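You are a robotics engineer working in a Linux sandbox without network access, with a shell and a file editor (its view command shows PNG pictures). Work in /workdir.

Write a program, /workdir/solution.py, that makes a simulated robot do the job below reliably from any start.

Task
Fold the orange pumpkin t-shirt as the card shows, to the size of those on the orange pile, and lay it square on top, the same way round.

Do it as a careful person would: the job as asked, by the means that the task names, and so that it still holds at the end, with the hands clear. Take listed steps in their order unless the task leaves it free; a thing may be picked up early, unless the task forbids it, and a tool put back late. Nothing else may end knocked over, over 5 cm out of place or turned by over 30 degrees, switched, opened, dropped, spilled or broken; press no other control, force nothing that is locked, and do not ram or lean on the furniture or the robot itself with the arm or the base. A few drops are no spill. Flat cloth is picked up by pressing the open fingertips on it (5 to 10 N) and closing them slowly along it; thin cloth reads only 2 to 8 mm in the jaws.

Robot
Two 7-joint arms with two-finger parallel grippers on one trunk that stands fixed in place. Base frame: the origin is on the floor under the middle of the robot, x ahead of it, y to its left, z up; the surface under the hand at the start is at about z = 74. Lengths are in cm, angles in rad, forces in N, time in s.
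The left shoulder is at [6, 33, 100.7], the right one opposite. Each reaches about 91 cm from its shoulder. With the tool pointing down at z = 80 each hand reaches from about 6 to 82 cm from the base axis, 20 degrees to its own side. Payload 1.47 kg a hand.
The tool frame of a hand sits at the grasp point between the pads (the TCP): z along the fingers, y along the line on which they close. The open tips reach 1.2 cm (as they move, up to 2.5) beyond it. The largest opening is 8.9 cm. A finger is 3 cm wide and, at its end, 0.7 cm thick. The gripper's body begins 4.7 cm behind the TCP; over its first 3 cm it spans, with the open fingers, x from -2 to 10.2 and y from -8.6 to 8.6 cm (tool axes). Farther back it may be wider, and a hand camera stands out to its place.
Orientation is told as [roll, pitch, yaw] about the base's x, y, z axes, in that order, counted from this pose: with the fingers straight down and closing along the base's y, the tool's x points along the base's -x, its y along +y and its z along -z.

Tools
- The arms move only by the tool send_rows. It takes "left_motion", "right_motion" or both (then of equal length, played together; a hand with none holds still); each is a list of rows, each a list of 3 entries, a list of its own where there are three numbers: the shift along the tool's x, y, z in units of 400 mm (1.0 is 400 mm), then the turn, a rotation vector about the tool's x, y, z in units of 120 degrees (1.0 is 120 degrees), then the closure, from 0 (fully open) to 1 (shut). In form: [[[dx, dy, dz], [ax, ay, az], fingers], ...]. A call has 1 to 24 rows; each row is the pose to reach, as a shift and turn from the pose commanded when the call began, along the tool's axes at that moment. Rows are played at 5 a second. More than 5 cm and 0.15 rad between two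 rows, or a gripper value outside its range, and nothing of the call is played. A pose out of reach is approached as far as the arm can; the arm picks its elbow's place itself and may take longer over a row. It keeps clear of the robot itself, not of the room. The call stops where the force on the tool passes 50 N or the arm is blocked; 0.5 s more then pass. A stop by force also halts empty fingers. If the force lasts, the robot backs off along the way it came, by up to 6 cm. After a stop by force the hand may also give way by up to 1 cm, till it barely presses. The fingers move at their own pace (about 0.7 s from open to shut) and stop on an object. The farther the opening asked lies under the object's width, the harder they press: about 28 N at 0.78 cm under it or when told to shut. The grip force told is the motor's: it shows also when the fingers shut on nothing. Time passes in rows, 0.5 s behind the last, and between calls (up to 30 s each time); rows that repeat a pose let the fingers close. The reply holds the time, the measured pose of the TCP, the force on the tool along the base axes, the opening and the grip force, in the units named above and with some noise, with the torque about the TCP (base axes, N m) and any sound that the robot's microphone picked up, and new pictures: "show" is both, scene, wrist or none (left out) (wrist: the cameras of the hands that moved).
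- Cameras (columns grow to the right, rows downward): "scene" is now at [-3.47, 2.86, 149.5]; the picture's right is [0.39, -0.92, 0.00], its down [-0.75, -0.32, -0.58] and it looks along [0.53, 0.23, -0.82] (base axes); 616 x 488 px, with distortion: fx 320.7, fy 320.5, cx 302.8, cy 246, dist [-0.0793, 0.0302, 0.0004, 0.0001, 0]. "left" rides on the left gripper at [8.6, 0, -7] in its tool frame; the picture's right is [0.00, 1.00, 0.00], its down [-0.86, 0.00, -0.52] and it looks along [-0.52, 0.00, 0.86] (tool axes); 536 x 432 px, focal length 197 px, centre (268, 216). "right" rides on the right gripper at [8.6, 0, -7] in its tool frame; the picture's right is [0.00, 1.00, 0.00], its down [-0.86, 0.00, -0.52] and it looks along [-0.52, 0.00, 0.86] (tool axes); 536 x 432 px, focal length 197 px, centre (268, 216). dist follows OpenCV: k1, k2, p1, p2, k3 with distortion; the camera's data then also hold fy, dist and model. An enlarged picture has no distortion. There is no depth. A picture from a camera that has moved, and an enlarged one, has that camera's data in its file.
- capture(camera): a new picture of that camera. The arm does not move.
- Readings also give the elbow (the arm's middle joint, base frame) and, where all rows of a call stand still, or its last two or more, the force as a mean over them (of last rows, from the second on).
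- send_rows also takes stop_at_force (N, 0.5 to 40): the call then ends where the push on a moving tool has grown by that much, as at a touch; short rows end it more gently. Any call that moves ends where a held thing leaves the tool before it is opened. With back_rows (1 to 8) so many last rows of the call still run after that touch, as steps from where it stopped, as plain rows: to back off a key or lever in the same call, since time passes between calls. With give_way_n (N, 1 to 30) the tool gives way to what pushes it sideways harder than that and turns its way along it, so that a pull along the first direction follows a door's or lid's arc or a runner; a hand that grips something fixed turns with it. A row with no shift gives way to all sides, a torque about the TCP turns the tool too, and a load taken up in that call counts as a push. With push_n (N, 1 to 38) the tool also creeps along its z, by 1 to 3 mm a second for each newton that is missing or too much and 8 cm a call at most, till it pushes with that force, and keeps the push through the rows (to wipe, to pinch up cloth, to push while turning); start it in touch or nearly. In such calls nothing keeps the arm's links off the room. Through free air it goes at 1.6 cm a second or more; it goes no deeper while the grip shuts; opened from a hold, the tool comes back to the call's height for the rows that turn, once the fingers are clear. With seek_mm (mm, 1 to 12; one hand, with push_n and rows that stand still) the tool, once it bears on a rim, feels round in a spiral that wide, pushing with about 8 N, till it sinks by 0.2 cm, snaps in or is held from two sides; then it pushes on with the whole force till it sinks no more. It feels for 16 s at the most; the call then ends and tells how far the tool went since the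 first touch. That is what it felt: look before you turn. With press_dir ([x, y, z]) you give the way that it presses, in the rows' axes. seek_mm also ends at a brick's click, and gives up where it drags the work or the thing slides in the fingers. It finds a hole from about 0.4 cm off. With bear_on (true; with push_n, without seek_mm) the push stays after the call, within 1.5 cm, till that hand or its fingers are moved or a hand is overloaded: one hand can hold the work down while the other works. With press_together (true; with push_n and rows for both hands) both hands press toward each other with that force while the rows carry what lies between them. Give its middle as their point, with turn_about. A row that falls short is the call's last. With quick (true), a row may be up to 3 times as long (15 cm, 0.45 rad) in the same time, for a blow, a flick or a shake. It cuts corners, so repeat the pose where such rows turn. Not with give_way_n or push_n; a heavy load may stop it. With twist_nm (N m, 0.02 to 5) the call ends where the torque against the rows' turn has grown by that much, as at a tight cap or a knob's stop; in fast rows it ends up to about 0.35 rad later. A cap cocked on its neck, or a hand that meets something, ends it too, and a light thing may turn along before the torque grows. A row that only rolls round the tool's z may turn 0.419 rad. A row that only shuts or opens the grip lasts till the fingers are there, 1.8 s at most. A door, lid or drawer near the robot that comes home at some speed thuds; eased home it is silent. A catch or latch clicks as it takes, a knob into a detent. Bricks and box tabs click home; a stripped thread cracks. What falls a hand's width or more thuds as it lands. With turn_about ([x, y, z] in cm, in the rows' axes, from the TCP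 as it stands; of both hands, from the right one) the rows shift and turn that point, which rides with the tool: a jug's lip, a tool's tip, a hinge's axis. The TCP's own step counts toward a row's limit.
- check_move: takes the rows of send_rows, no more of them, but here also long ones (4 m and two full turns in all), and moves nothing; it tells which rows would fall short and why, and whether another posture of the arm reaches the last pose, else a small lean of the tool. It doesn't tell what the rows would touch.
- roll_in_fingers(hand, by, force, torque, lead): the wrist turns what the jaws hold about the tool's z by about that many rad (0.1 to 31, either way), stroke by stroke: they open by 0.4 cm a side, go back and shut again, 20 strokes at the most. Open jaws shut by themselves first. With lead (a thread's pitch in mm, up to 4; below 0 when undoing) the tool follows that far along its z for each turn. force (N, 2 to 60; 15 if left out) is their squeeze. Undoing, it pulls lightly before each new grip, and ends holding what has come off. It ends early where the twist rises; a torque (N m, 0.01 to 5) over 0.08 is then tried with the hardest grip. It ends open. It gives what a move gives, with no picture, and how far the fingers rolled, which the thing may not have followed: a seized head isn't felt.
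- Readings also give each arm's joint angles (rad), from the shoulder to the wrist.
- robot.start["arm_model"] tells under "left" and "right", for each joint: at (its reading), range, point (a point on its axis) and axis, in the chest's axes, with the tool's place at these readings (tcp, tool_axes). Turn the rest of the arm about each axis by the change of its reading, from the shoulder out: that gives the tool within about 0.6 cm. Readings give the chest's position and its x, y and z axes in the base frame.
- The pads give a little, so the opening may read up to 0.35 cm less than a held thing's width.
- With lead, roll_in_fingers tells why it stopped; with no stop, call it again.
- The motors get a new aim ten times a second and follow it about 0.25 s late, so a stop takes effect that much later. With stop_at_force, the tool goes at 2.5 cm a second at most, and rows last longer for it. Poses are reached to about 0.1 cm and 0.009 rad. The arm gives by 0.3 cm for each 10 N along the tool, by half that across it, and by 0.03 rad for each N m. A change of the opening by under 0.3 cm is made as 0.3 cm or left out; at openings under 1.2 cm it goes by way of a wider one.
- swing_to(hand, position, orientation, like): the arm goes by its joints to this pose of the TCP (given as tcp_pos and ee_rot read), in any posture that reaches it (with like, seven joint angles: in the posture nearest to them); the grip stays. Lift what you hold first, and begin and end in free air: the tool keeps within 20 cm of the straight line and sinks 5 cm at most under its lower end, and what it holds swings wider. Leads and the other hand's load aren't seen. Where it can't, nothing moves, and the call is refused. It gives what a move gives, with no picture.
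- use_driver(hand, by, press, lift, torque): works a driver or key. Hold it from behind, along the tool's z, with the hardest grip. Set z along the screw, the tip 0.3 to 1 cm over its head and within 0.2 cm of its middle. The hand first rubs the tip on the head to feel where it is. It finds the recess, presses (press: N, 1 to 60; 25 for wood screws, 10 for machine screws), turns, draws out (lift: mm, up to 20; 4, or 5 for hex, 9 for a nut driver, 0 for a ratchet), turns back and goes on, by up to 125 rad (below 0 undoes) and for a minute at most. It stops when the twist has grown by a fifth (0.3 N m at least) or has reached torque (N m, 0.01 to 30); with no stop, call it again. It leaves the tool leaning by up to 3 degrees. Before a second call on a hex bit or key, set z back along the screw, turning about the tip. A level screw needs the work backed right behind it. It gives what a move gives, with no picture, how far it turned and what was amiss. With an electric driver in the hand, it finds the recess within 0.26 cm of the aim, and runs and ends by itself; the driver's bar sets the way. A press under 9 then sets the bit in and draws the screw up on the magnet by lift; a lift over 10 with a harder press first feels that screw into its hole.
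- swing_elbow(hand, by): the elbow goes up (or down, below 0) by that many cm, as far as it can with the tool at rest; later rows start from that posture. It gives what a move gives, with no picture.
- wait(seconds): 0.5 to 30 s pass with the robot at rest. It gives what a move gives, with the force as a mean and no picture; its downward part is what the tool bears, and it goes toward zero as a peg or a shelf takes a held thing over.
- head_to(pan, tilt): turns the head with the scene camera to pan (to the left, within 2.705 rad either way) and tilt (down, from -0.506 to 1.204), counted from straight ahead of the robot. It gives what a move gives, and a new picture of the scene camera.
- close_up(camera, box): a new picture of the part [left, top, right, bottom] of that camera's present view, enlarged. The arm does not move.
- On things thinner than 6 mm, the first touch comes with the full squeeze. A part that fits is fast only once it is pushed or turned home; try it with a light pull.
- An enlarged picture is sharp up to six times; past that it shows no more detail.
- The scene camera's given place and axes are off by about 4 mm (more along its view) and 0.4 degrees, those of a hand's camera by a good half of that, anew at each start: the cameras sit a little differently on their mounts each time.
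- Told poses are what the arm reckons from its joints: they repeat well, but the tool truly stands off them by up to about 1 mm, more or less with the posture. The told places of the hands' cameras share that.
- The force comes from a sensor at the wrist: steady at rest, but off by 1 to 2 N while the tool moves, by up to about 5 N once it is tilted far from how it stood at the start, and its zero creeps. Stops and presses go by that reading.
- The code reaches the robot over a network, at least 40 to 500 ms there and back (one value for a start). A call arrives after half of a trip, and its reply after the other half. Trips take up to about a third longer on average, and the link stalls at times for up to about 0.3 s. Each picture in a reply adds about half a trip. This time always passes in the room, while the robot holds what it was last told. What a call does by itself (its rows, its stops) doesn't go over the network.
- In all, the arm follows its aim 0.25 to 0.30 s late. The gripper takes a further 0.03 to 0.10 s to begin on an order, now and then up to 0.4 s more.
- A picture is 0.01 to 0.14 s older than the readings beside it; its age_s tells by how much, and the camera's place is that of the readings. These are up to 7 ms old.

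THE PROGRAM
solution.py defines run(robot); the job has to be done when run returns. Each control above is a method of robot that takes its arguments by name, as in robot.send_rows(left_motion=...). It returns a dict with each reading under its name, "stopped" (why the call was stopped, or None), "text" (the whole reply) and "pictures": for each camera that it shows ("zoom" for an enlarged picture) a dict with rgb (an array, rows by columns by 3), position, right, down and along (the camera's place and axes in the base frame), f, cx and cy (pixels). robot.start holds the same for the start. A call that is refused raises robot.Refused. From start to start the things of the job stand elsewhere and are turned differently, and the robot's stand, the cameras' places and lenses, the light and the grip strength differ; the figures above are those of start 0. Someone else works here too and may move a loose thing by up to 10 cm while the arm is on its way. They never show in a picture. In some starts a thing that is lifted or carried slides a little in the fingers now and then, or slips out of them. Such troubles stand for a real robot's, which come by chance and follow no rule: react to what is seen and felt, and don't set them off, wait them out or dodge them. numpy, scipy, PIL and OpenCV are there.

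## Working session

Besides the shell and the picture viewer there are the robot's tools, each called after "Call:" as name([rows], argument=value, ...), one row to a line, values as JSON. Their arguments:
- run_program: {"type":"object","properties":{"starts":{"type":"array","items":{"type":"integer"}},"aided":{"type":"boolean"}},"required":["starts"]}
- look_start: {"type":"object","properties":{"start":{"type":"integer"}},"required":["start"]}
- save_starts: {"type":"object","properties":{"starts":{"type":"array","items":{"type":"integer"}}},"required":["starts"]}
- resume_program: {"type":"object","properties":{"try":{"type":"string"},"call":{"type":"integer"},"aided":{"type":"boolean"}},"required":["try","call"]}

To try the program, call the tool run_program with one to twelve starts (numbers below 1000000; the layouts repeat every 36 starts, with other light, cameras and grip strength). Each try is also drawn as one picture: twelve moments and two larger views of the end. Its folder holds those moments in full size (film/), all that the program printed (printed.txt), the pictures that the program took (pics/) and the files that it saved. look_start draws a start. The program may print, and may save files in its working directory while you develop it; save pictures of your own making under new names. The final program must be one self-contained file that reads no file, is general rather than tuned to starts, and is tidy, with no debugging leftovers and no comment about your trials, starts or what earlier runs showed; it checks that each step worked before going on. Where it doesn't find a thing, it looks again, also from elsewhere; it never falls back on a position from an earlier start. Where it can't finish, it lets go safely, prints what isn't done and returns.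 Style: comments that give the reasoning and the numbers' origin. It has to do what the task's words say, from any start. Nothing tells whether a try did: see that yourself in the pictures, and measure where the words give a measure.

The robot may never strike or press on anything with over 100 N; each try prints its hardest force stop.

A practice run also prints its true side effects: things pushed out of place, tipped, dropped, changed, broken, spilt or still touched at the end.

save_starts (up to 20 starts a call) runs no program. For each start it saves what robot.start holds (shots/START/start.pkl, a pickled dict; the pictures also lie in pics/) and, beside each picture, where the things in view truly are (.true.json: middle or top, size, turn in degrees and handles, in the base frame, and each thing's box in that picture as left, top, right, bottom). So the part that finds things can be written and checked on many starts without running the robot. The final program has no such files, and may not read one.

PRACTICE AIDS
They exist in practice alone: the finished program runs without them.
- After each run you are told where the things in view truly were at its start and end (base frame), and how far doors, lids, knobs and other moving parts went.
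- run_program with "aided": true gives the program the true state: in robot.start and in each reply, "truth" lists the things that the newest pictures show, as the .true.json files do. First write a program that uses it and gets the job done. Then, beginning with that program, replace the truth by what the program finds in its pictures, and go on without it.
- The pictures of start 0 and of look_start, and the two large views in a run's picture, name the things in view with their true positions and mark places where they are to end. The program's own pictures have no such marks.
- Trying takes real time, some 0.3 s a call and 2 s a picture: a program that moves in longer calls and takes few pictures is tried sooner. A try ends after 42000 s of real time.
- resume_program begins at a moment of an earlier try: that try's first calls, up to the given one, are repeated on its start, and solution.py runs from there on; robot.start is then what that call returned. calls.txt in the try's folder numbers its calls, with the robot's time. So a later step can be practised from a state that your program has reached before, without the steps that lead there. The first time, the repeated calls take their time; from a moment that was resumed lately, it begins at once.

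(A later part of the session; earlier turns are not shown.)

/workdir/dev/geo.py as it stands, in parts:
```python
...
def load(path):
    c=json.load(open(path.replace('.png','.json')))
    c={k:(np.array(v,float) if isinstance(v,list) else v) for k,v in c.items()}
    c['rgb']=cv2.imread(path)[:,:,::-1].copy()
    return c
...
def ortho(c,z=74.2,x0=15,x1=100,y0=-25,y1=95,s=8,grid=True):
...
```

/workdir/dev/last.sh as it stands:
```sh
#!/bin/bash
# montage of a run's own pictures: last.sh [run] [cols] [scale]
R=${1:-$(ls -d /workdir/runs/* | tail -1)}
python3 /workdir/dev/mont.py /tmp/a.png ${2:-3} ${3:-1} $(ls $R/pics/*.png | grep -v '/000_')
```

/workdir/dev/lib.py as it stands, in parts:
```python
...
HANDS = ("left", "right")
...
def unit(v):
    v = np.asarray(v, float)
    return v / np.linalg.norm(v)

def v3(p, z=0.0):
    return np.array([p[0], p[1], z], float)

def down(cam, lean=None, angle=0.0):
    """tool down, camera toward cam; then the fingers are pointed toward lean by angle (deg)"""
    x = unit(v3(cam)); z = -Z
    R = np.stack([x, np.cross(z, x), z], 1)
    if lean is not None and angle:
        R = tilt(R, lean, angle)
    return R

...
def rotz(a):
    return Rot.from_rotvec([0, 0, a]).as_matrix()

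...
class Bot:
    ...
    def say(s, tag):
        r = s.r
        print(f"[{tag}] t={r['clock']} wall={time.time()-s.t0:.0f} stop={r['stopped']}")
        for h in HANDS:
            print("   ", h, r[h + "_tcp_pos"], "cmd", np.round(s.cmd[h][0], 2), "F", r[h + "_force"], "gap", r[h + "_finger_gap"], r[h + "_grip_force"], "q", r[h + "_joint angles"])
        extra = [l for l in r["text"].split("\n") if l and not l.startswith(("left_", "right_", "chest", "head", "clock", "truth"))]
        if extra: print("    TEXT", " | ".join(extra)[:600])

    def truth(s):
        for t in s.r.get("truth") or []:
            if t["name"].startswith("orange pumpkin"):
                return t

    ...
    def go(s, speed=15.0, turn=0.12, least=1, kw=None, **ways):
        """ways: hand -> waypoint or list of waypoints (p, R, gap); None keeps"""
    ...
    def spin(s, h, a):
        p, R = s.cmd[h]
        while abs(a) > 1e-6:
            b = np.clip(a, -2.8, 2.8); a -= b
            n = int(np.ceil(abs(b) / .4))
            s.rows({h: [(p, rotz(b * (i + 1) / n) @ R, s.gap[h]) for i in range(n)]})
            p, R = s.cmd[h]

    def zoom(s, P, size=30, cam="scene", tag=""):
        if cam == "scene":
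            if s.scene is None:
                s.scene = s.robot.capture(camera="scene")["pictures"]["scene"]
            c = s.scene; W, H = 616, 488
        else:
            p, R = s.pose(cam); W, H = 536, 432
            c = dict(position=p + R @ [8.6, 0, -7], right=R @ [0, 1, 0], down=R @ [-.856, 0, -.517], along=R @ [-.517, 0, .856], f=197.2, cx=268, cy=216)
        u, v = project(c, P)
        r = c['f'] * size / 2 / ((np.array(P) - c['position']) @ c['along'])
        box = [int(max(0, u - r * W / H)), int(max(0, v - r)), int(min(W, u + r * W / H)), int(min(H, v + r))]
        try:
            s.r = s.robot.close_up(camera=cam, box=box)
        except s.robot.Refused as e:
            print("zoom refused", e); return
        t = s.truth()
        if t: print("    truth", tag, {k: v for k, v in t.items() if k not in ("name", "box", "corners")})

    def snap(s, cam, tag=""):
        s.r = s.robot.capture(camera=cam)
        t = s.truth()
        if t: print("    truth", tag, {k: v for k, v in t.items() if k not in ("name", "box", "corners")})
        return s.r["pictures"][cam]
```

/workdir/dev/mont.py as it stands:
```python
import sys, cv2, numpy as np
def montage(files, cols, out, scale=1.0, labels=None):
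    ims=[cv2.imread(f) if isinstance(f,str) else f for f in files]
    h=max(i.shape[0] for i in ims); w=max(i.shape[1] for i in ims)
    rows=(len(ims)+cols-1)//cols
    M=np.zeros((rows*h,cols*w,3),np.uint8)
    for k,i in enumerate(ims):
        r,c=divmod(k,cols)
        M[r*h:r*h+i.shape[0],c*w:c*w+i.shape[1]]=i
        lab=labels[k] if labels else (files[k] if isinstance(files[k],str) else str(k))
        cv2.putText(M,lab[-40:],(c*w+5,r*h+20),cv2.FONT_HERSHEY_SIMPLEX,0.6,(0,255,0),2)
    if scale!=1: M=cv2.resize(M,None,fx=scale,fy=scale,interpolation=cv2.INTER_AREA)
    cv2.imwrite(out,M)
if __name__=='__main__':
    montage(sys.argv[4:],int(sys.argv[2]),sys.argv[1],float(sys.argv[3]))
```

View /tmp/a.png

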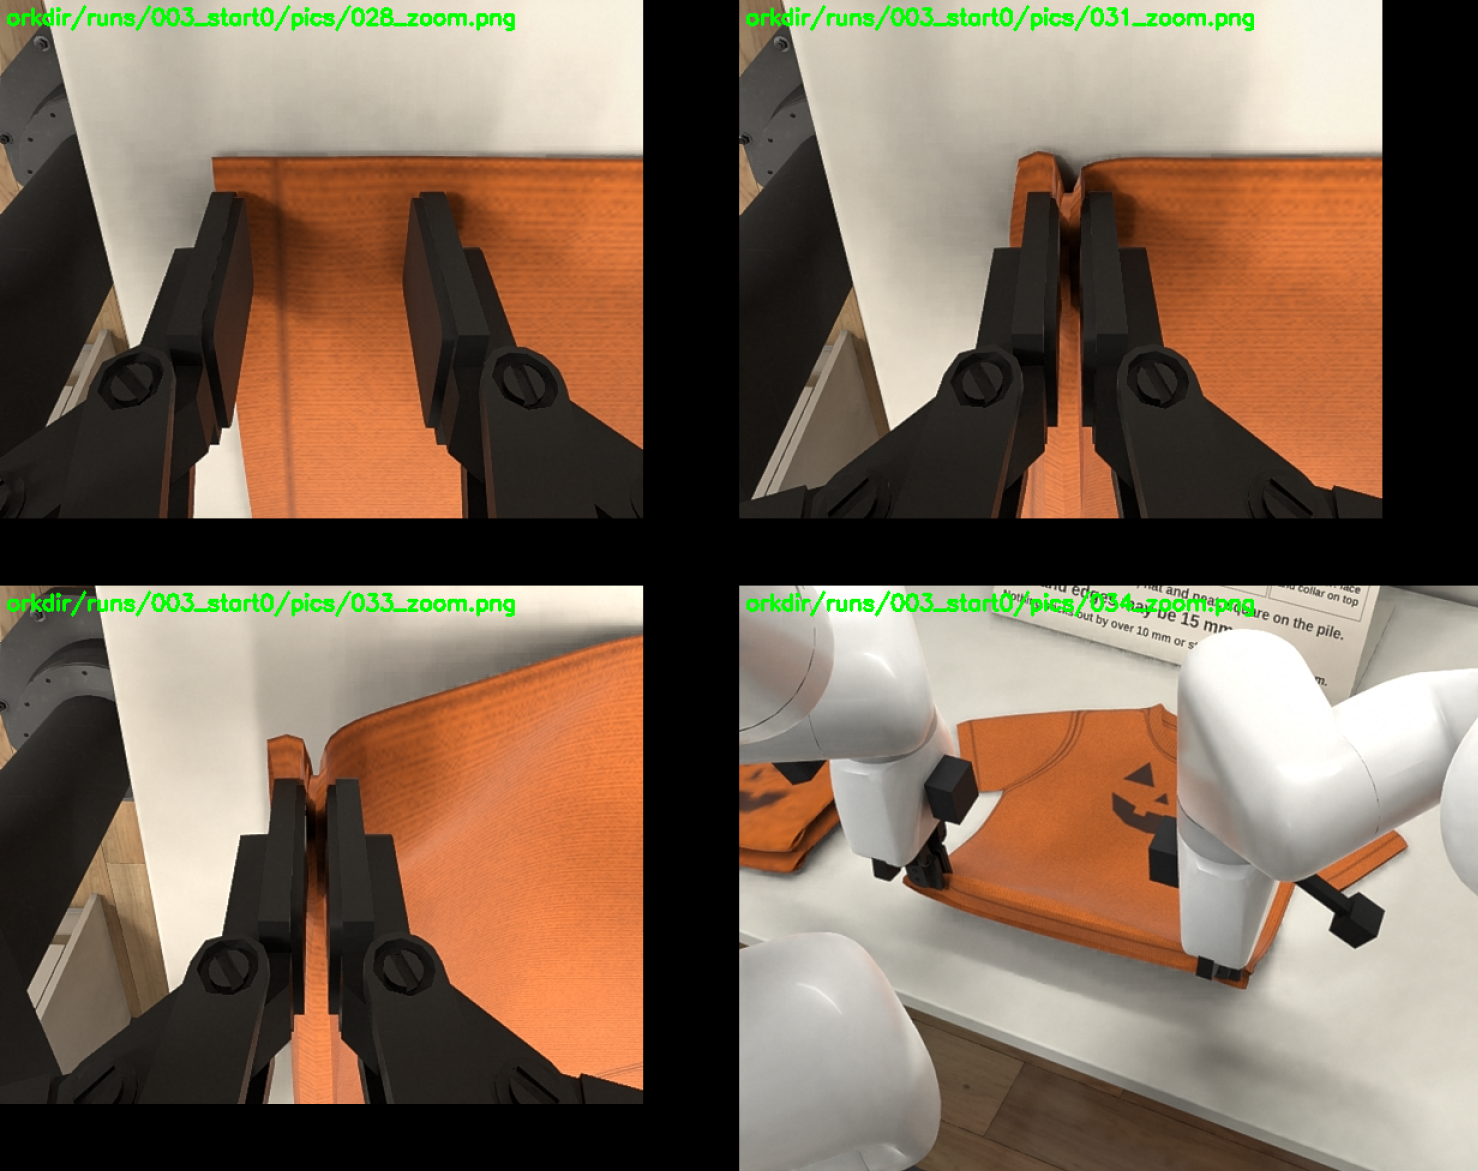

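```bash
cd /workdir/dev; python3 - <<'E'
from geo import *; from mont import montage
c=load('../runs/002_start0/pics/003_zoom.png')
s=20
im=ortho(c,74.25,25,80,0,60,s,grid=False)
f=im.astype(float); m=((f[...,2]-f[...,0])/(f[...,2]+1)>0.45)&(f[...,2]>60)
cs,_=cv2.findContours(m.astype(np.uint8),cv2.RETR_EXTERNAL,cv2.CHAIN_APPROX_NONE)
k=max(cs,key=cv2.contourArea); ap=cv2.approxPolyDP(k,4,True)[:,0]
P=np.stack([80-(ap[:,1]+.5)/s,60-(ap[:,0]+.5)/s],1)
o=np.array([32.8,29.05]); u=np.array([71.3,30.5])-o; u/=np.linalg.norm(u); v=np.array([-u[1],u[0]])
print(np.round(np.stack([(P-o)@u,(P-o)@v],1),2))
c=load('../runs/002_start0/pics/002_zoom.png')
im2=ortho(c,78,30,60,52,82,30)
montage([im,im2],2,'/tmp/a.png',0.7)
ims=[ortho(load(f'../shots/{s}/pics/000_scene.png'),s=4,z=74,x0=20,x1=95,y0=-20,y1=90) for s in range(20)]
montage(ims,4,'/tmp/b.png')
E
```

```text
[[ 2.990e+01 -2.372e+01]
 [ 3.095e+01 -2.256e+01]
 [ 3.449e+01 -1.618e+01]
 [ 3.047e+01 -1.278e+01]
 [ 3.056e+01 -1.023e+01]
 [ 3.174e+01 -9.430e+00]
 [ 3.739e+01 -9.640e+00]
 [ 3.877e+01 -6.140e+00]
 [ 3.986e+01 -5.080e+00]
 [ 3.896e+01 -3.690e+00]
 [ 3.839e+01 -3.200e-01]
 [ 3.882e+01  3.120e+00]
 [ 3.984e+01  5.030e+00]
 [ 3.859e+01  6.430e+00]
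 [ 3.520e+01  1.466e+01]
 [ 3.061e+01  2.299e+01]
 [ 2.949e+01  2.368e+01]
 [ 2.180e+01  1.882e+01]
 [ 2.312e+01  1.532e+01]
 [ 2.286e+01  1.508e+01]
 [-1.000e-02  1.499e+01]
 [ 1.000e-02 -1.509e+01]
 [ 2.267e+01 -1.514e+01]
 [ 2.311e+01 -1.546e+01]
 [ 2.186e+01 -1.821e+01]
 [ 2.177e+01 -1.911e+01]
 [ 2.940e+01 -2.390e+01]]
```

View /tmp/a.png

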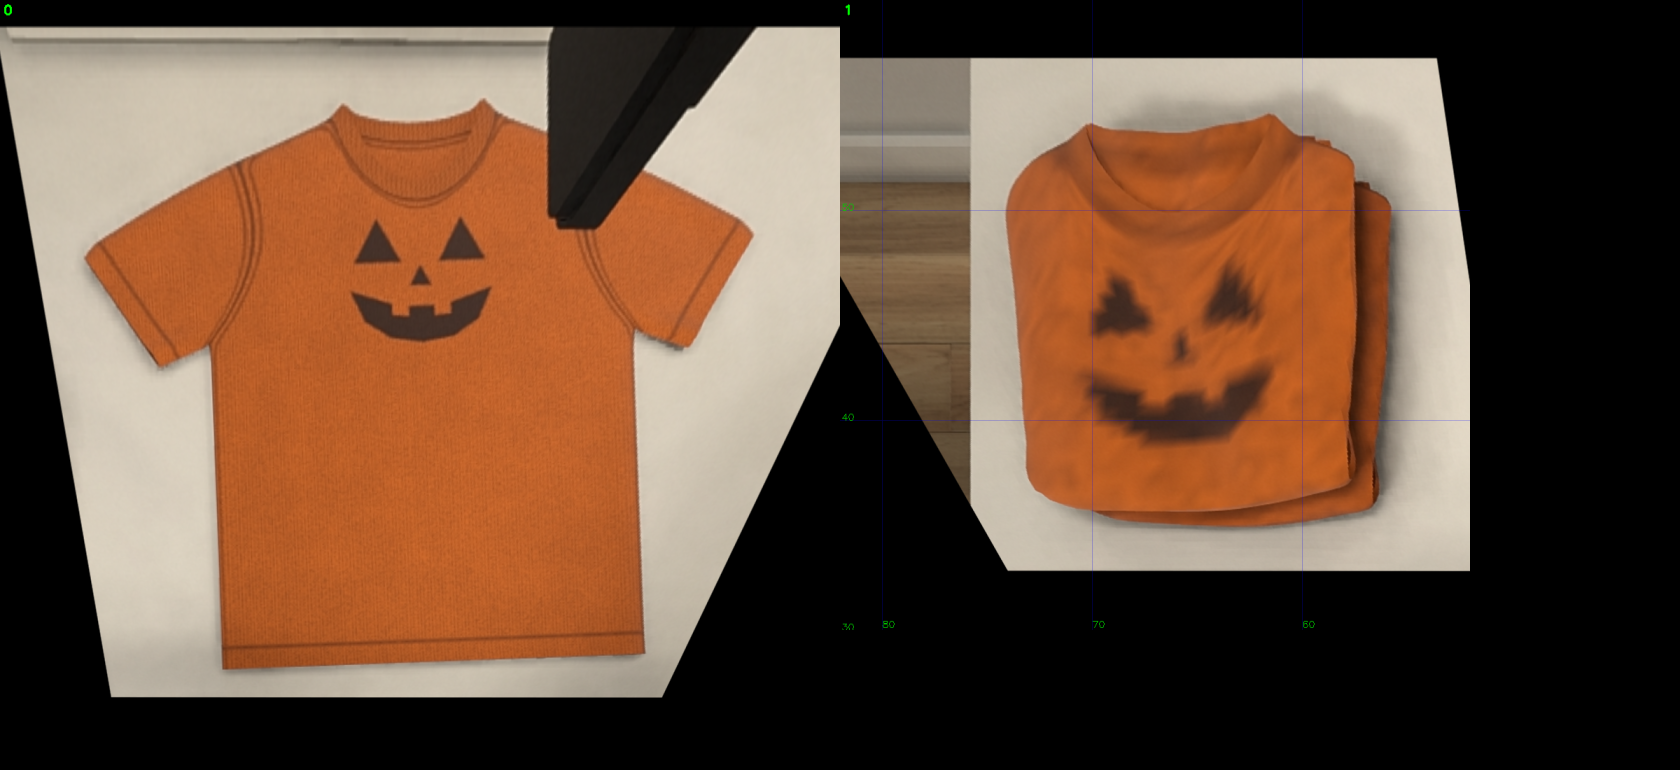

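View /tmp/b.png

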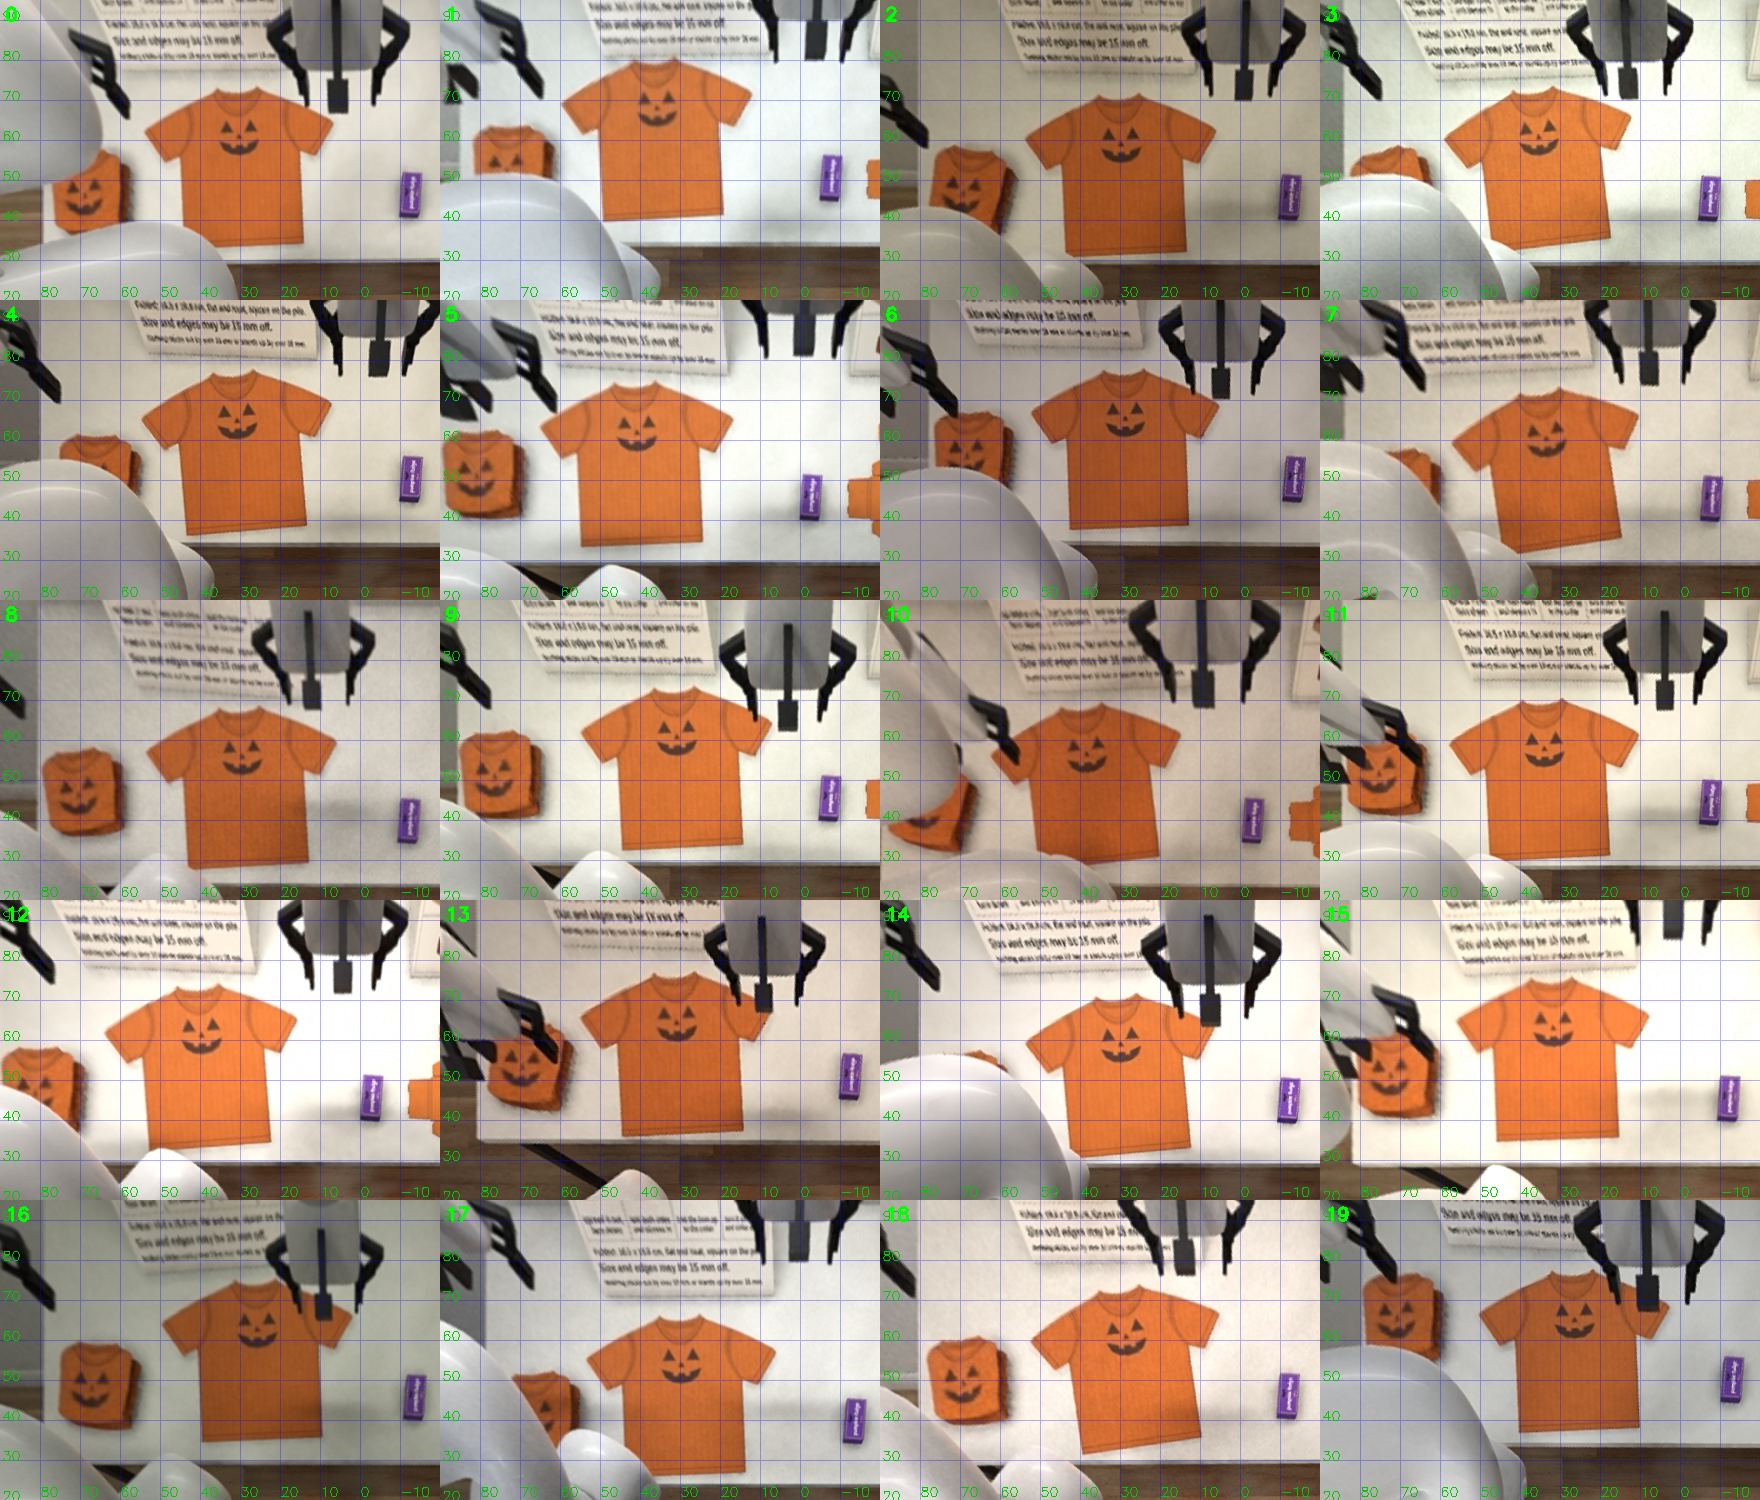

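```bash
cd /workdir && cat > dev/e2.py <<'E'

def chk(b, **t):
    args={}
    for h,(p,R) in t.items():
        p0,Rc=b.cmd[h]
        args[h+"_motion"]=[[(Rc.T @ (np.array(p) - p0) / 40).tolist(), (Rot.from_matrix(Rc.T @ R).as_rotvec() / np.radians(120)).tolist(), 0.5]]
    try:
        r=b.robot.check_move(**args)
    except b.robot.Refused as e:
        return {"text":"refused "+str(e)}
    return r

def run(robot):
    b = Bot(robot)
    b.spin("left", -2.0); b.spin("right", -2.0)
    b.go(right=([45,-10,100],None,4),left=([38,33,85],None,4))
    u=np.array([np.cos(1.13),np.sin(1.13)])
    r=chk(b,left=([30,33,77],down(u))); print(r)
    for x in (28,26,24,22,20,18):
        for a in (0,20,-20):
            print(x,a,chk(b,left=([x,33,77],down(u,[1,0],a)))["text"][:200])
    for x,z,a in ((75,120,30),(75,120,45),(80,120,45),(80,120,60),(80,77,0),(78,77,0)):
        print(x,z,a,chk(b,left=([x,20,z],down(u,[1,-.4],a)))["text"][:200])
    # crossing
    b.go(left=([62,9.5,95],down([1,0]),4))
    b.go(left=([62,9.5,78],down([1,0]),4))
    b.say("l")
    b.go(right=([36,-5,80],down([1,0]),4))
    for y in (8,12,16,20):
        for a in (0,15,30):
            print(y,a,chk(b,right=([35.5,y,78],down([1,0],[1,0],a)))["text"][:200])
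    b.go(right=([35.5,15.5,78],down([1,0]),4))
    b.say("r")
    b.snap("scene")
E
cat dev/lib.py dev/e2.py > solution.py
```

```text
(no output)
```

Call:
run_program(starts=[0], aided=true)

```text
start 0: the program ran to its end; ended at 20 s after 45 calls; force stops 0; side effects: none; picture: runs/004_start0/film.png
truly, at the start (base frame, cm): orange pumpkin t-shirt middle [53.3, 29.8, 74.2], its own corners (two of the hem, then the upper outer ends) [[32.2, 44.1, 74.2], [33.4, 14.0, 74.2], [64.2, 7.2, 74.3], [62.5, 53.2, 74.3]], the middle of its top edge [71.3, 30.5, 74.2], 100% lying open; fudge bar middle [44.5, -12.5, 75.1], turned -4.0 degrees; folded pumpkin t-shirt middle [45.6, 66.3, 77.0], turned -87.0 degrees; folded pumpkin t-shirt middle [45.2, 65.6, 75.0], turned -90.0 degrees; orange treat box left inner wall middle [45.0, -24.2, 74.1], turned to 0.0 degrees (shut 90.0, open 0.0)
truly, at the end (base frame, cm): orange pumpkin t-shirt middle [53.3, 29.8, 74.2], its own corners (two of the hem, then the upper outer ends) [[32.2, 44.1, 74.2], [33.4, 14.0, 74.2], [64.2, 7.2, 74.3], [62.5, 53.2, 74.3]], the middle of its top edge [71.3, 30.5, 74.2], 100% lying open; fudge bar middle [44.5, -12.5, 75.1], turned -4.0 degrees; folding card middle [86.5, 38.1, 87.3], turned -90.0 degrees; orange treat box left inner wall middle [45.0, -24.2, 74.1], turned to 0.0 degrees (shut 90.0, open 0.0); orange treat box left wall top middle [45.0, -26.9, 74.1], turned to 0.0 degrees (shut 90.0, open 0.0); orange treat box left back ear middle [52.6, -30.2, 74.1], turned to 0.0 degrees (shut 90.0, open 0.0); orange treat box left lid wing middle [60.4, -31.5, 74.1], turned to 0.0 degrees (shut 90.0, open 0.0); orange treat box left outer wall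 middle [45.0, -29.7, 74.1], turned to -0.0 degrees (shut 90.0, open 0.0)
truly, parts that move: orange treat box left inner wall turns from 90 (shut) to 0 (open) degrees: 0 at the start, 0 to 0 on the way, 0 at the end; orange treat box left wall top turns from 90 (shut) to 0 (open) degrees: 0 at the start, 0 to 0 on the way, 0 at the end; orange treat box left outer wall turns from 90 (shut) to 0 (open) degrees: -0 at the start, -0 to -0 on the way, -0 at the end; orange treat box left back ear turns from 90 (shut) to 0 (open) degrees: 0 at the start, 0 to 0 on the way, 0 at the end; orange treat box left front ear turns from 90 (shut) to 0 (open) degrees: -0 at the start, -0 to -0 on the way, -0 at the end; orange treat box left lid wing turns from 90 (shut) to 0 (open) degrees: 0 at the start, 0 to 0 on the way, 0 at the end; orange treat box front wall turns from 90 (shut) to 0 (open) degrees: 0 at the start, 0 to 0 on the way, 0 at the end; orange treat box back wall turns from 90 (shut) to 0 (open) degrees: -0 at the start, -0 to -0 on the way, -0 at the end
nd 0.175 rad; no clear posture reaches the last pose from here; it does with the tool turned by [-
20 -20 every row is in reach
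18 0 left hand would fall short: row 1 (row 1: joint 4 at its end (1 is at the shoulder); short by 5.9 cm and 0.0 rad; no clear posture reaches the last pose from here)
18 20 left hand would fall short: row 1 (row 1: the arm would meet the robot's body; short by 12.9 cm and 0.209 rad; no clear posture reaches the last pose from here; it does with the tool turned by [-0.175
18 -20 left hand would fall short: row 1 (row 1: the arm would meet the robot's body; short by 0.9 cm and 0.017 rad; no clear posture reaches the last pose from here)
75 120 30 every row is in reach
75 120 45 every row is in reach
80 120 45 every row is in reach
80 120 60 every row is in reach
80 77 0 left hand would fall short: row 1 (row 1: the arm is stretched; short by 2.7 cm and 0.0 rad; no clear posture reaches the last pose from here; it does with the tool turned by [0.175, -0.489, 0.0] rad 
78 77 0 left hand would fall short: row 1 (row 1: the arm is stretched; short by 0.7 cm and 0.0 rad; no clear posture reaches the last pose from here; it does with the tool turned by [0.087, -0.244, 0.0] rad 
[l] t=13.8 wall=10 stop=None
    left [61.99, 9.49, 78.06] cmd [62.   9.5 78. ] F [0.1, 0.0, 0.7] gap 4.05 0.1 q [-0.131, 0.82, 0.675, 1.597, -0.599, 0.942, 0.75]
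    right [44.97, -10.02, 100.0] cmd [ 45. -10. 100.] F [0.2, -0.2, -0.1] gap 3.92 0.0 q [0.616, -0.079, -0.08, 2.033, -0.007, 1.185, -0.602]
    TEXT left joints allow a turn about the tool's z of: [4.014, -3.142]
8 0 every row is in reach
8 15 every row is in reach
8 30 every row is in reach
12 0 every row is in reach
12 15 every row is in reach
12 30 every row is in reach
16 0 every row is in reach
16 15 every row is in reach
16 30 every row is in reach
20 0 every row is in reach
20 15 every row is in reach
20 30 every row is in reach
[r] t=20.1 wall=14 stop=None
    left [61.98, 9.49, 78.06] cmd [62.   9.5 78. ] F [0.0, 0.4, -0.3] gap 4.05 0.0 q [-0.131, 0.819, 0.675, 1.597, -0.599, 0.941, 0.752]
    right [35.56, 15.57, 77.99] cmd [35.5 15.5 78. ] F [0.4, 0.0, 0.2] gap 3.92 0.2 q [0.956, 0.576, 0.075, 1.817, -0.059, 0.756, 1.065]
    TEXT right joints allow a turn about the tool's z of: [2.618, -4.712]
    truth  {'centre': [53.3, 29.8, 74.2], 'top_z': 74.9, 'own_corners': [[32.2, 44.1, 74.2], [33.4, 14.0, 74.2], [64.2, 7.2, 74.3], [62.5, 53.2, 74.3]], 'lies_open': 1.0, 'neck': [71.3, 30.5, 74.2]}
```

```bash
cd /workdir; head -c 5500 $(ls -d runs/* | tail -1)/printed.txt; dev/last.sh "" 1 1.3
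```

```text
{'stopped': None, 'text': 'every row is in reach', 'every row is in reach': '', 'truth': [{'name': 'orange pumpkin t-shirt', 'centre': [53.3, 29.8, 74.2], 'corners': [[64.2, 7.2, 74.3], [62.5, 53.2, 74.3], [32.2, 44.1, 74.2], [33.4, 14.0, 74.2]], 'top_z': 74.9, 'own_corners': [[32.2, 44.1, 74.2], [33.4, 14.0, 74.2], [64.2, 7.2, 74.3], [62.5, 53.2, 74.3]], 'lies_open': 1.0, 'neck': [71.3, 30.5, 74.2]}, {'name': 'fudge bar', 'centre': [44.5, -12.5, 75.1], 'size': [10.0, 4.8, 2.2], 'yaw': -4.0, 'tilt': 0, 'foot_top_z': [74.0, 76.2]}, {'name': 'orange treat box left inner wall', 'centre': [45.0, -24.2, 74.1], 'handles': [[45.0, -22.6, 74.1]], 'moves': 'turns', 'axis': [1.0, 0.0, 0.0], 'pivot': [45.0, -26.6, 74.1], 'now': 0.0, 'shut_open': [90.0, 0.0]}, {'name': 'orange treat box left wall top', 'centre': [45.0, -26.9, 74.1], 'moves': 'turns', 'axis': [1.0, 0.0, 0.0], 'pivot': [45.0, -27.3, 74.1], 'now': 0.0, 'shut_open': [90.0, 0.0]}, {'name': 'orange treat box left outer wall', 'centre': [45.0, -29.7, 74.1], 'moves': 'turns', 'axis': [1.0, 0.0, 0.0], 'pivot': [45.0, -32.2, 74.1], 'now': -0.0, 'shut_open': [90.0, 0.0]}, {'name': 'orange treat box left front ear', 'centre': [37.4, -30.2, 74.1], 'handles': [[37.8, -28.5, 74.1]], 'moves': 'turns', 'axis': [1.0, 0.0, 0.0], 'pivot': [37.2, -32.5, 74.1], 'now': -0.0, 'shut_open': [90.0, 0.0]}, {'name': 'orange treat box left back ear', 'centre': [52.6, -30.2, 74.1], 'handles': [[52.2, -28.5, 74.1]], 'moves': 'turns', 'axis': [1.0, 0.0, 0.0], 'pivot': [52.8, -32.5, 74.1], 'now': 0.0, 'shut_open': [90.0, 0.0]}, {'name': 'folded pumpkin t-shirt', 'centre': [45.2, 65.6, 75.0], 'size': [18.0, 19.9, 2.0], 'yaw': -90.0, 'tilt': 0, 'foot_top_z': [73.7, 76.2]}, {'name': 'folded pumpkin t-shirt', 'centre': [45.6, 66.3, 77.0], 'size':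 [18.0, 19.9, 2.0], 'yaw': -87.0, 'tilt': 0, 'foot_top_z': [76.0, 78.1]}, {'name': 'orange treat box left lid wing', 'centre': [60.4, -31.5, 74.1], 'handles': [[61.5, -30.1, 74.1]], 'moves': 'turns', 'axis': [1.0, 0.0, 0.0], 'pivot': [60.1, -33.3, 74.1], 'now': 0.0, 'shut_open': [90.0, 0.0]}, {'name': 'orange treat box', 'centre': [45.0, -41.0, 74.1], 'size': [17.6, 10.5, 0.3], 'yaw': -90.0, 'tilt': 0, 'foot_top_z': [74.0, 74.3]}, {'name': 'orange treat box front wall', 'centre': [37.3, -41.0, 74.1], 'moves': 'turns', 'axis': [0.0, 1.0, 0.0], 'pivot': [39.8, -41.0, 74.1], 'now': 0.0, 'shut_open': [90.0, 0.0]}, {'name': 'orange treat box back wall', 'centre': [52.7, -41.0, 74.1], 'moves': 'turns', 'axis': [0.0, -1.0, 0.0], 'pivot': [50.3, -41.0, 74.1], 'now': -0.0, 'shut_open': [90.0, 0.0]}, {'name': 'orange treat box lid', 'centre': [60.2, -41.0, 74.1], 'moves': 'turns', 'axis': [0.0, -1.0, 0.0], 'pivot': [55.2, -41.0, 74.1], 'now': -0.0, 'shut_open': [90.0, 0.0]}], 'pictures': {}}
28 0 every row is in reach
28 20 left hand would fall short: row 1 (row 1: joint 4 at its end (1 is at the shoulder); short by 2.9 cm and 0.087 rad; another posture of the arm reaches the last pose)
28 -20 every row is in reach
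26 0 every row is in reach
26 20 left hand would fall short: row 1 (row 1: joint 4 at its end (1 is at the shoulder); short by 4.7 cm and 0.105 rad; another posture of the arm reaches the last pose)
26 -20 every row is in reach
24 0 left hand would fall short: row 1 (row 1: the arm would meet the robot's body; short by 1.0 cm and 0.0 rad; another posture of the arm reaches the last pose)
24 20 left hand would fall short: row 1 (row 1: the arm would meet the robot's body; short by 6.4 cm and 0.14 rad; no clear posture reaches the last pose from here; it does with the tool turned by [0.105, 0
24 -20 every row is in reach
22 0 left hand would fall short: row 1 (row 1: the arm would meet the robot's body; short by 3.2 cm and 0.0 rad; another posture of the arm reaches the last pose)
22 20 left hand would fall short: row 1 (row 1: the arm would meet the robot's body; short by 9.9 cm and 0.192 rad; no clear posture reaches the last pose from here; it does with the tool turned by [0.105, 
22 -20 every row is in reach
20 0 left hand would fall short: row 1 (row 1: the arm would meet the robot's body; short by 4.9 cm and 0.0 rad; another posture of the arm reaches the last pose)
20 20 left hand would fall short: row 1 (row 1: joint 4 at its end (1 is at the shoulder); short by 9.8 cm and 0.175 rad; no clear posture reaches the last pose from here; it does with the tool turned by [-
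20 -20 every row is in reach
18 0 left hand would fall short: row 1 (row 1: joint 4 at its end (1 is at the shoulder); short by 5.9 cm and 0.0 rad; no clear posture reaches the last pose from here)
18 20 left hand would fall short: row 1 (row 1: the arm would meet the robot's body; short by 12.9 cm and 0.209 rad; no clear posture reaches the last pose from here; it does with the tool turned by [-0.175
18 -20 left hand would fall short: row 1 (row 1: the arm would meet the robot's body; short by 0.9 cm and 0.017 rad; no clear posture reaches the last pose from here)
75 120 30 every row is in reach
75 120 45 every row is in reach
80 120 45 every row is in reach
80 120 60 every row is in reach
80 77 0 left hand would fall short: row 1 (row 1: the arm is stretched; short by 2.7 cm and 0.0 rad; no clear posture reaches the last pose from here; it does with the tool turned by [0.175, -0.489, 0.0] rad 
78 77 0 left hand would fall short: row 1 (row 1: the arm is stretched; short by 0.7 cm and 0.0 rad; no clear posture reaches the last pose from here; it does with the tool tur
```

View /tmp/a.png

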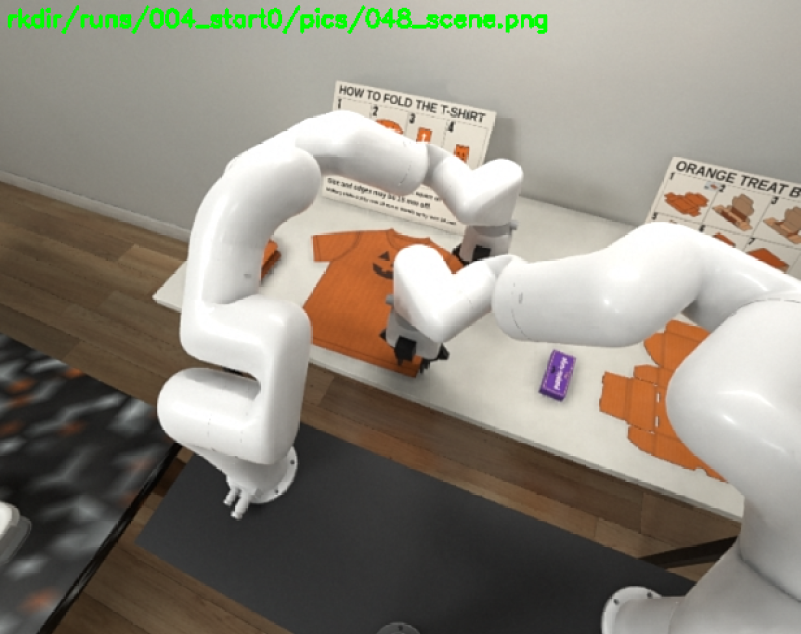

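```bash
cd /workdir && python3 - <<'E'
s=open('dev/lib.py').read()
s=s.replace('''("left_", "right_", "chest"''','''("left_", "right_", "left joints", "right joints", "chest"''')
s=s.replace('''r[h + "_grip_force"], "q", r[h + "_joint angles"])''','''r[h + "_grip_force"], *(["q", r[h + "_joint angles"]] if tag.startswith(("off", "q")) else []))''')
s=s.replace('''{k: v for k, v in t.items() if k not in ("name", "box", "corners")}''','''*[t.get(k) for k in ("centre", "top_z", "own_corners", "neck", "lies_open")]''')
s+='''
TABLE = 74.0
TIP = 2.52

def at_tip(p, R, g=None):
    return (np.array(p, float) - TIP * R[:, 2], R, g)

def pinch(b, grips, force=7, hover=82, look=True):
    """grips: hand -> (edge point, inward, R, bite, outside)"""
    mid = {h: v3(e) + v3(d) * (bite - out) / 2 for h, (e, d, R, bite, out) in grips.items()}
    b.go(**{h: [(v3(mid[h], hover), g[2], g[3] + g[4]), (v3(mid[h], 77.2), None, None)] for h, g in grips.items()})
    b.go(**{h: (None, None, None) for h in grips}, least=5, kw=dict(push_n=force))
    b.say("pressed")
    b.go(**{h: (b.cmd[h][0] + v3(g[1]) * ((g[3] + g[4]) / 2 - 0.2), None, 0) for h, g in grips.items()}, least=8, kw=dict(push_n=force))
    b.say("closed")
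    if look:
        for h in grips:
            b.zoom(v3(b.cmd[h][0], 75), 12, h)
'''
open('dev/lib.py','w').write(s)
E
cat > dev/e3.py <<'E'

def run(robot):
    b = Bot(robot)
    t = b.truth()
    c = np.array(t["own_corners"])
    v = unit(v3(c[0] - c[1])); u = np.cross(v, Z); o = v3((c[0] + c[1]) / 2)
    b.spin("left", -2.8); b.spin("right", -2.8)
    R = down(u)
    eL = o + 28.3 * u - 23.0 * v; eR = o + 2.0 * u - 15.05 * v
    b.go(left=(v3(eL, 90), R, 4), right=([36, -8, 90], R, 4), speed=22)
    pinch(b, dict(left=(eL, v, R, 3.0, 1.0), right=(eR, v, R, 3.0, 0.6)))
    th = np.radians(65); U = np.array([np.cos(th), np.sin(th), 0]); N = np.cross(Z, U)
    O = np.array([29.5 + 10, -12.5 + 12, 0])
    du, dv = 26.0, 7.9
    def both(pr, phi, alpha, tl):
        uu = rotz(phi) @ u; vv = np.cross(Z, uu)
        # alpha: 0 flat face up, 90 hanging, 180 flat face down
        a = np.radians(alpha)
        pl = pr + du * uu + dv * (-np.cos(a) * vv + np.sin(a) * Z)
        Rr = down(uu, -N, tl)
        return at_tip(pl, Rr, 0), at_tip(pr, Rr, 0)
    p0 = v3(b.cmd["right"][0], TABLE + .2)
    phi = th - np.arctan2(u[1], u[0])
    top = O + 2 * U - 24 * N + Z * (TABLE + 37.5)
    W = [both(p0 + 2 * Z, 0, 20, 0), both(p0 + 10 * Z + 3 * v, 0.1 * phi, 60, 0), both(v3(0.55 * p0 + .45 * top, TABLE + 28), .7 * phi, 80, 25), both(top, phi, 90, 40)]
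    b.go(left=[w[0] for w in W], right=[w[1] for w in W], speed=16)
    b.say("q top")
    b.snap("scene")
    end = O + 2 * U + 12 * N + Z * (TABLE + 1.5)
    W = [both(top + 5 * N - 4 * Z, phi, 92, 40), both(top * .5 + end * .5 + 1 * N, phi, 110, 30), both(top * .2 + end * .8 + 1 * N, phi, 140, 15), both(end, phi, 180, 0)]
    b.go(left=[w[0] for w in W], right=[w[1] for w in W], speed=16)
    b.say("q laid")
    b.snap("scene")
    b.snap("left"); b.snap("right")
    b.go(**{h: (b.cmd[h][0] + 0.5 * N, None, 4) for h in HANDS}, least=3)
    b.say("open")
    b.snap("left"); b.snap("right")
    b.go(**{h: [(b.cmd[h][0] + 6 * N, None, 4), (b.cmd[h][0] + 6 * N + 12 * Z, None, 8.9)] for h in HANDS}, speed=10)
    b.snap("left"); b.snap("right")
    b.snap("scene")
E
cat dev/lib.py dev/e3.py > solution.py
```

```text
(no output)
```

Call:
run_program(starts=[0], aided=true)

```text
start 0: the program crashed; ended at 15 s after 7 calls; force stops 0; side effects: costume tee is still touched; picture: runs/005_start0/film.png
truly, at the start (base frame, cm): orange pumpkin t-shirt middle [53.3, 29.8, 74.2], its own corners (two of the hem, then the upper outer ends) [[32.2, 44.1, 74.2], [33.4, 14.0, 74.2], [64.2, 7.2, 74.3], [62.5, 53.2, 74.3]], the middle of its top edge [71.3, 30.5, 74.2], 100% lying open; fudge bar middle [44.5, -12.5, 75.1], turned -4.0 degrees; folded pumpkin t-shirt middle [45.6, 66.3, 77.0], turned -87.0 degrees; folded pumpkin t-shirt middle [45.2, 65.6, 75.0], turned -90.0 degrees; orange treat box left inner wall middle [45.0, -24.2, 74.1], turned to 0.0 degrees (shut 90.0, open 0.0)
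truly, at the end (base frame, cm): orange pumpkin t-shirt middle [53.3, 29.5, 74.2], its own corners (two of the hem, then the upper outer ends) [[32.4, 43.8, 74.2], [33.4, 16.9, 74.3], [64.1, 9.7, 75.2], [62.7, 52.7, 74.2]], the middle of its top edge [71.3, 29.9, 74.2], 100% lying open; fudge bar middle [44.5, -12.5, 75.1], turned -4.0 degrees; folding card middle [86.5, 38.1, 87.3], turned -90.0 degrees; orange treat box left inner wall middle [45.0, -24.2, 74.1], turned to 0.0 degrees (shut 90.0, open 0.0); orange treat box left wall top middle [45.0, -26.9, 74.1], turned to 0.0 degrees (shut 90.0, open 0.0); orange treat box left back ear middle [52.6, -30.2, 74.1], turned to 0.0 degrees (shut 90.0, open 0.0); orange treat box left lid wing middle [60.4, -31.5, 74.1], turned to 0.0 degrees (shut 90.0, open 0.0); orange treat box left outer wall middle [45.0, -29.7, 74.1], turned to -0.0 degrees (shut 90.0, open 0.0)
truly, parts that move: orange treat box left inner wall turns from 90 (shut) to 0 (open) degrees: 0 at the start, 0 to 0 on the way, 0 at the end; orange treat box left wall top turns from 90 (shut) to 0 (open) degrees: 0 at the start, 0 to 0 on the way, 0 at the end; orange treat box left front ear turns from 90 (shut) to 0 (open) degrees: -0 at the start, -0 to -0 on the way, -0 at the end; orange treat box left outer wall turns from 90 (shut) to 0 (open) degrees: -0 at the start, -0 to -0 on the way, -0 at the end; orange treat box left back ear turns from 90 (shut) to 0 (open) degrees: 0 at the start, 0 to 0 on the way, 0 at the end; orange treat box front wall turns from 90 (shut) to 0 (open) degrees: 0 at the start, 0 to 0 on the way, 0 at the end; orange treat box left lid wing turns from 90 (shut) to 0 (open) degrees: 0 at the start, 0 to 0 on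 the way, 0 at the end; orange treat box back wall turns from 90 (shut) to 0 (open) degrees: -0 at the start, -0 to -0 on the way, -0 at the end
[pressed] t=12.7 wall=18 stop=None
    left [62.08, 8.1, 76.61] cmd [62.08  8.1  76.61] F [-1.6, 0.9, 7.5] gap 4.0 1.7
    right [35.4, 15.63, 76.61] cmd [35.4  15.63 76.61] F [-0.5, 0.4, 6.3] gap 3.72 1.2
[closed] t=14.9 wall=38 stop=None
    left [62.01, 9.73, 76.7] cmd [62.01  9.73 76.7 ] F [0.3, -1.0, 6.8] gap 0.44 5.4
    right [35.47, 17.07, 76.71] cmd [35.47 17.07 76.71] F [0.3, -1.6, 7.8] gap 0.4 28.1
    truth  [53.3, 29.5, 74.2] 75.8 [[32.4, 43.8, 74.2], [33.4, 16.9, 74.3], [64.1, 9.7, 75.2], [62.7, 52.7, 74.2]] [71.3, 29.9, 74.2] 1.0
Traceback (most recent call last):
  File "solution.py", line 168, in run
    pinch(b, dict(left=(eL, v, R, 3.0, 1.0), right=(eR, v, R, 3.0, 0.6)))
    ~~~~~^^^^^^^^^^^^^^^^^^^^^^^^^^^^^^^^^^^^^^^^^^^^^^^^^^^^^^^^^^^^^^^^
  File "solution.py", line 157, in pinch
    b.zoom(v3(b.cmd[h][0], 75), 12, h)
    ~~~~~~^^^^^^^^^^^^^^^^^^^^^^^^^^^^
  File "solution.py", line 123, in zoom
    p, R = s.pose(cam); W, H = 536, 432
           ~~~~~~^^^^^
  File "solution.py", line 56, in pose
    return np.array(s.r[h + "_tcp_pos"], float), Rot.from_euler("xyz", s.r[h + "_ee_rot"]).as_matrix() @ R0
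                    ~~~^^^^^^^^^^^^^^^^
KeyError: 'right_tcp_pos'
```

```bash
cd /workdir; head -c 1500 $(ls -d runs/* | tail -1)/printed.txt; dev/last.sh "" 3 1
```

```text
[pressed] t=12.7 wall=18 stop=None
    left [62.08, 8.1, 76.61] cmd [62.08  8.1  76.61] F [-1.6, 0.9, 7.5] gap 4.0 1.7
    right [35.4, 15.63, 76.61] cmd [35.4  15.63 76.61] F [-0.5, 0.4, 6.3] gap 3.72 1.2
[closed] t=14.9 wall=38 stop=None
    left [62.01, 9.73, 76.7] cmd [62.01  9.73 76.7 ] F [0.3, -1.0, 6.8] gap 0.44 5.4
    right [35.47, 17.07, 76.71] cmd [35.47 17.07 76.71] F [0.3, -1.6, 7.8] gap 0.4 28.1
    truth  [53.3, 29.5, 74.2] 75.8 [[32.4, 43.8, 74.2], [33.4, 16.9, 74.3], [64.1, 9.7, 75.2], [62.7, 52.7, 74.2]] [71.3, 29.9, 74.2] 1.0
Traceback (most recent call last):
  File "solution.py", line 168, in run
    pinch(b, dict(left=(eL, v, R, 3.0, 1.0), right=(eR, v, R, 3.0, 0.6)))
    ~~~~~^^^^^^^^^^^^^^^^^^^^^^^^^^^^^^^^^^^^^^^^^^^^^^^^^^^^^^^^^^^^^^^^
  File "solution.py", line 157, in pinch
    b.zoom(v3(b.cmd[h][0], 75), 12, h)
    ~~~~~~^^^^^^^^^^^^^^^^^^^^^^^^^^^^
  File "solution.py", line 123, in zoom
    p, R = s.pose(cam); W, H = 536, 432
           ~~~~~~^^^^^
  File "solution.py", line 56, in pose
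    return np.array(s.r[h + "_tcp_pos"], float), Rot.from_euler("xyz", s.r[h + "_ee_rot"]).as_matrix() @ R0
                    ~~~^^^^^^^^^^^^^^^^
KeyError: 'right_tcp_pos'
```

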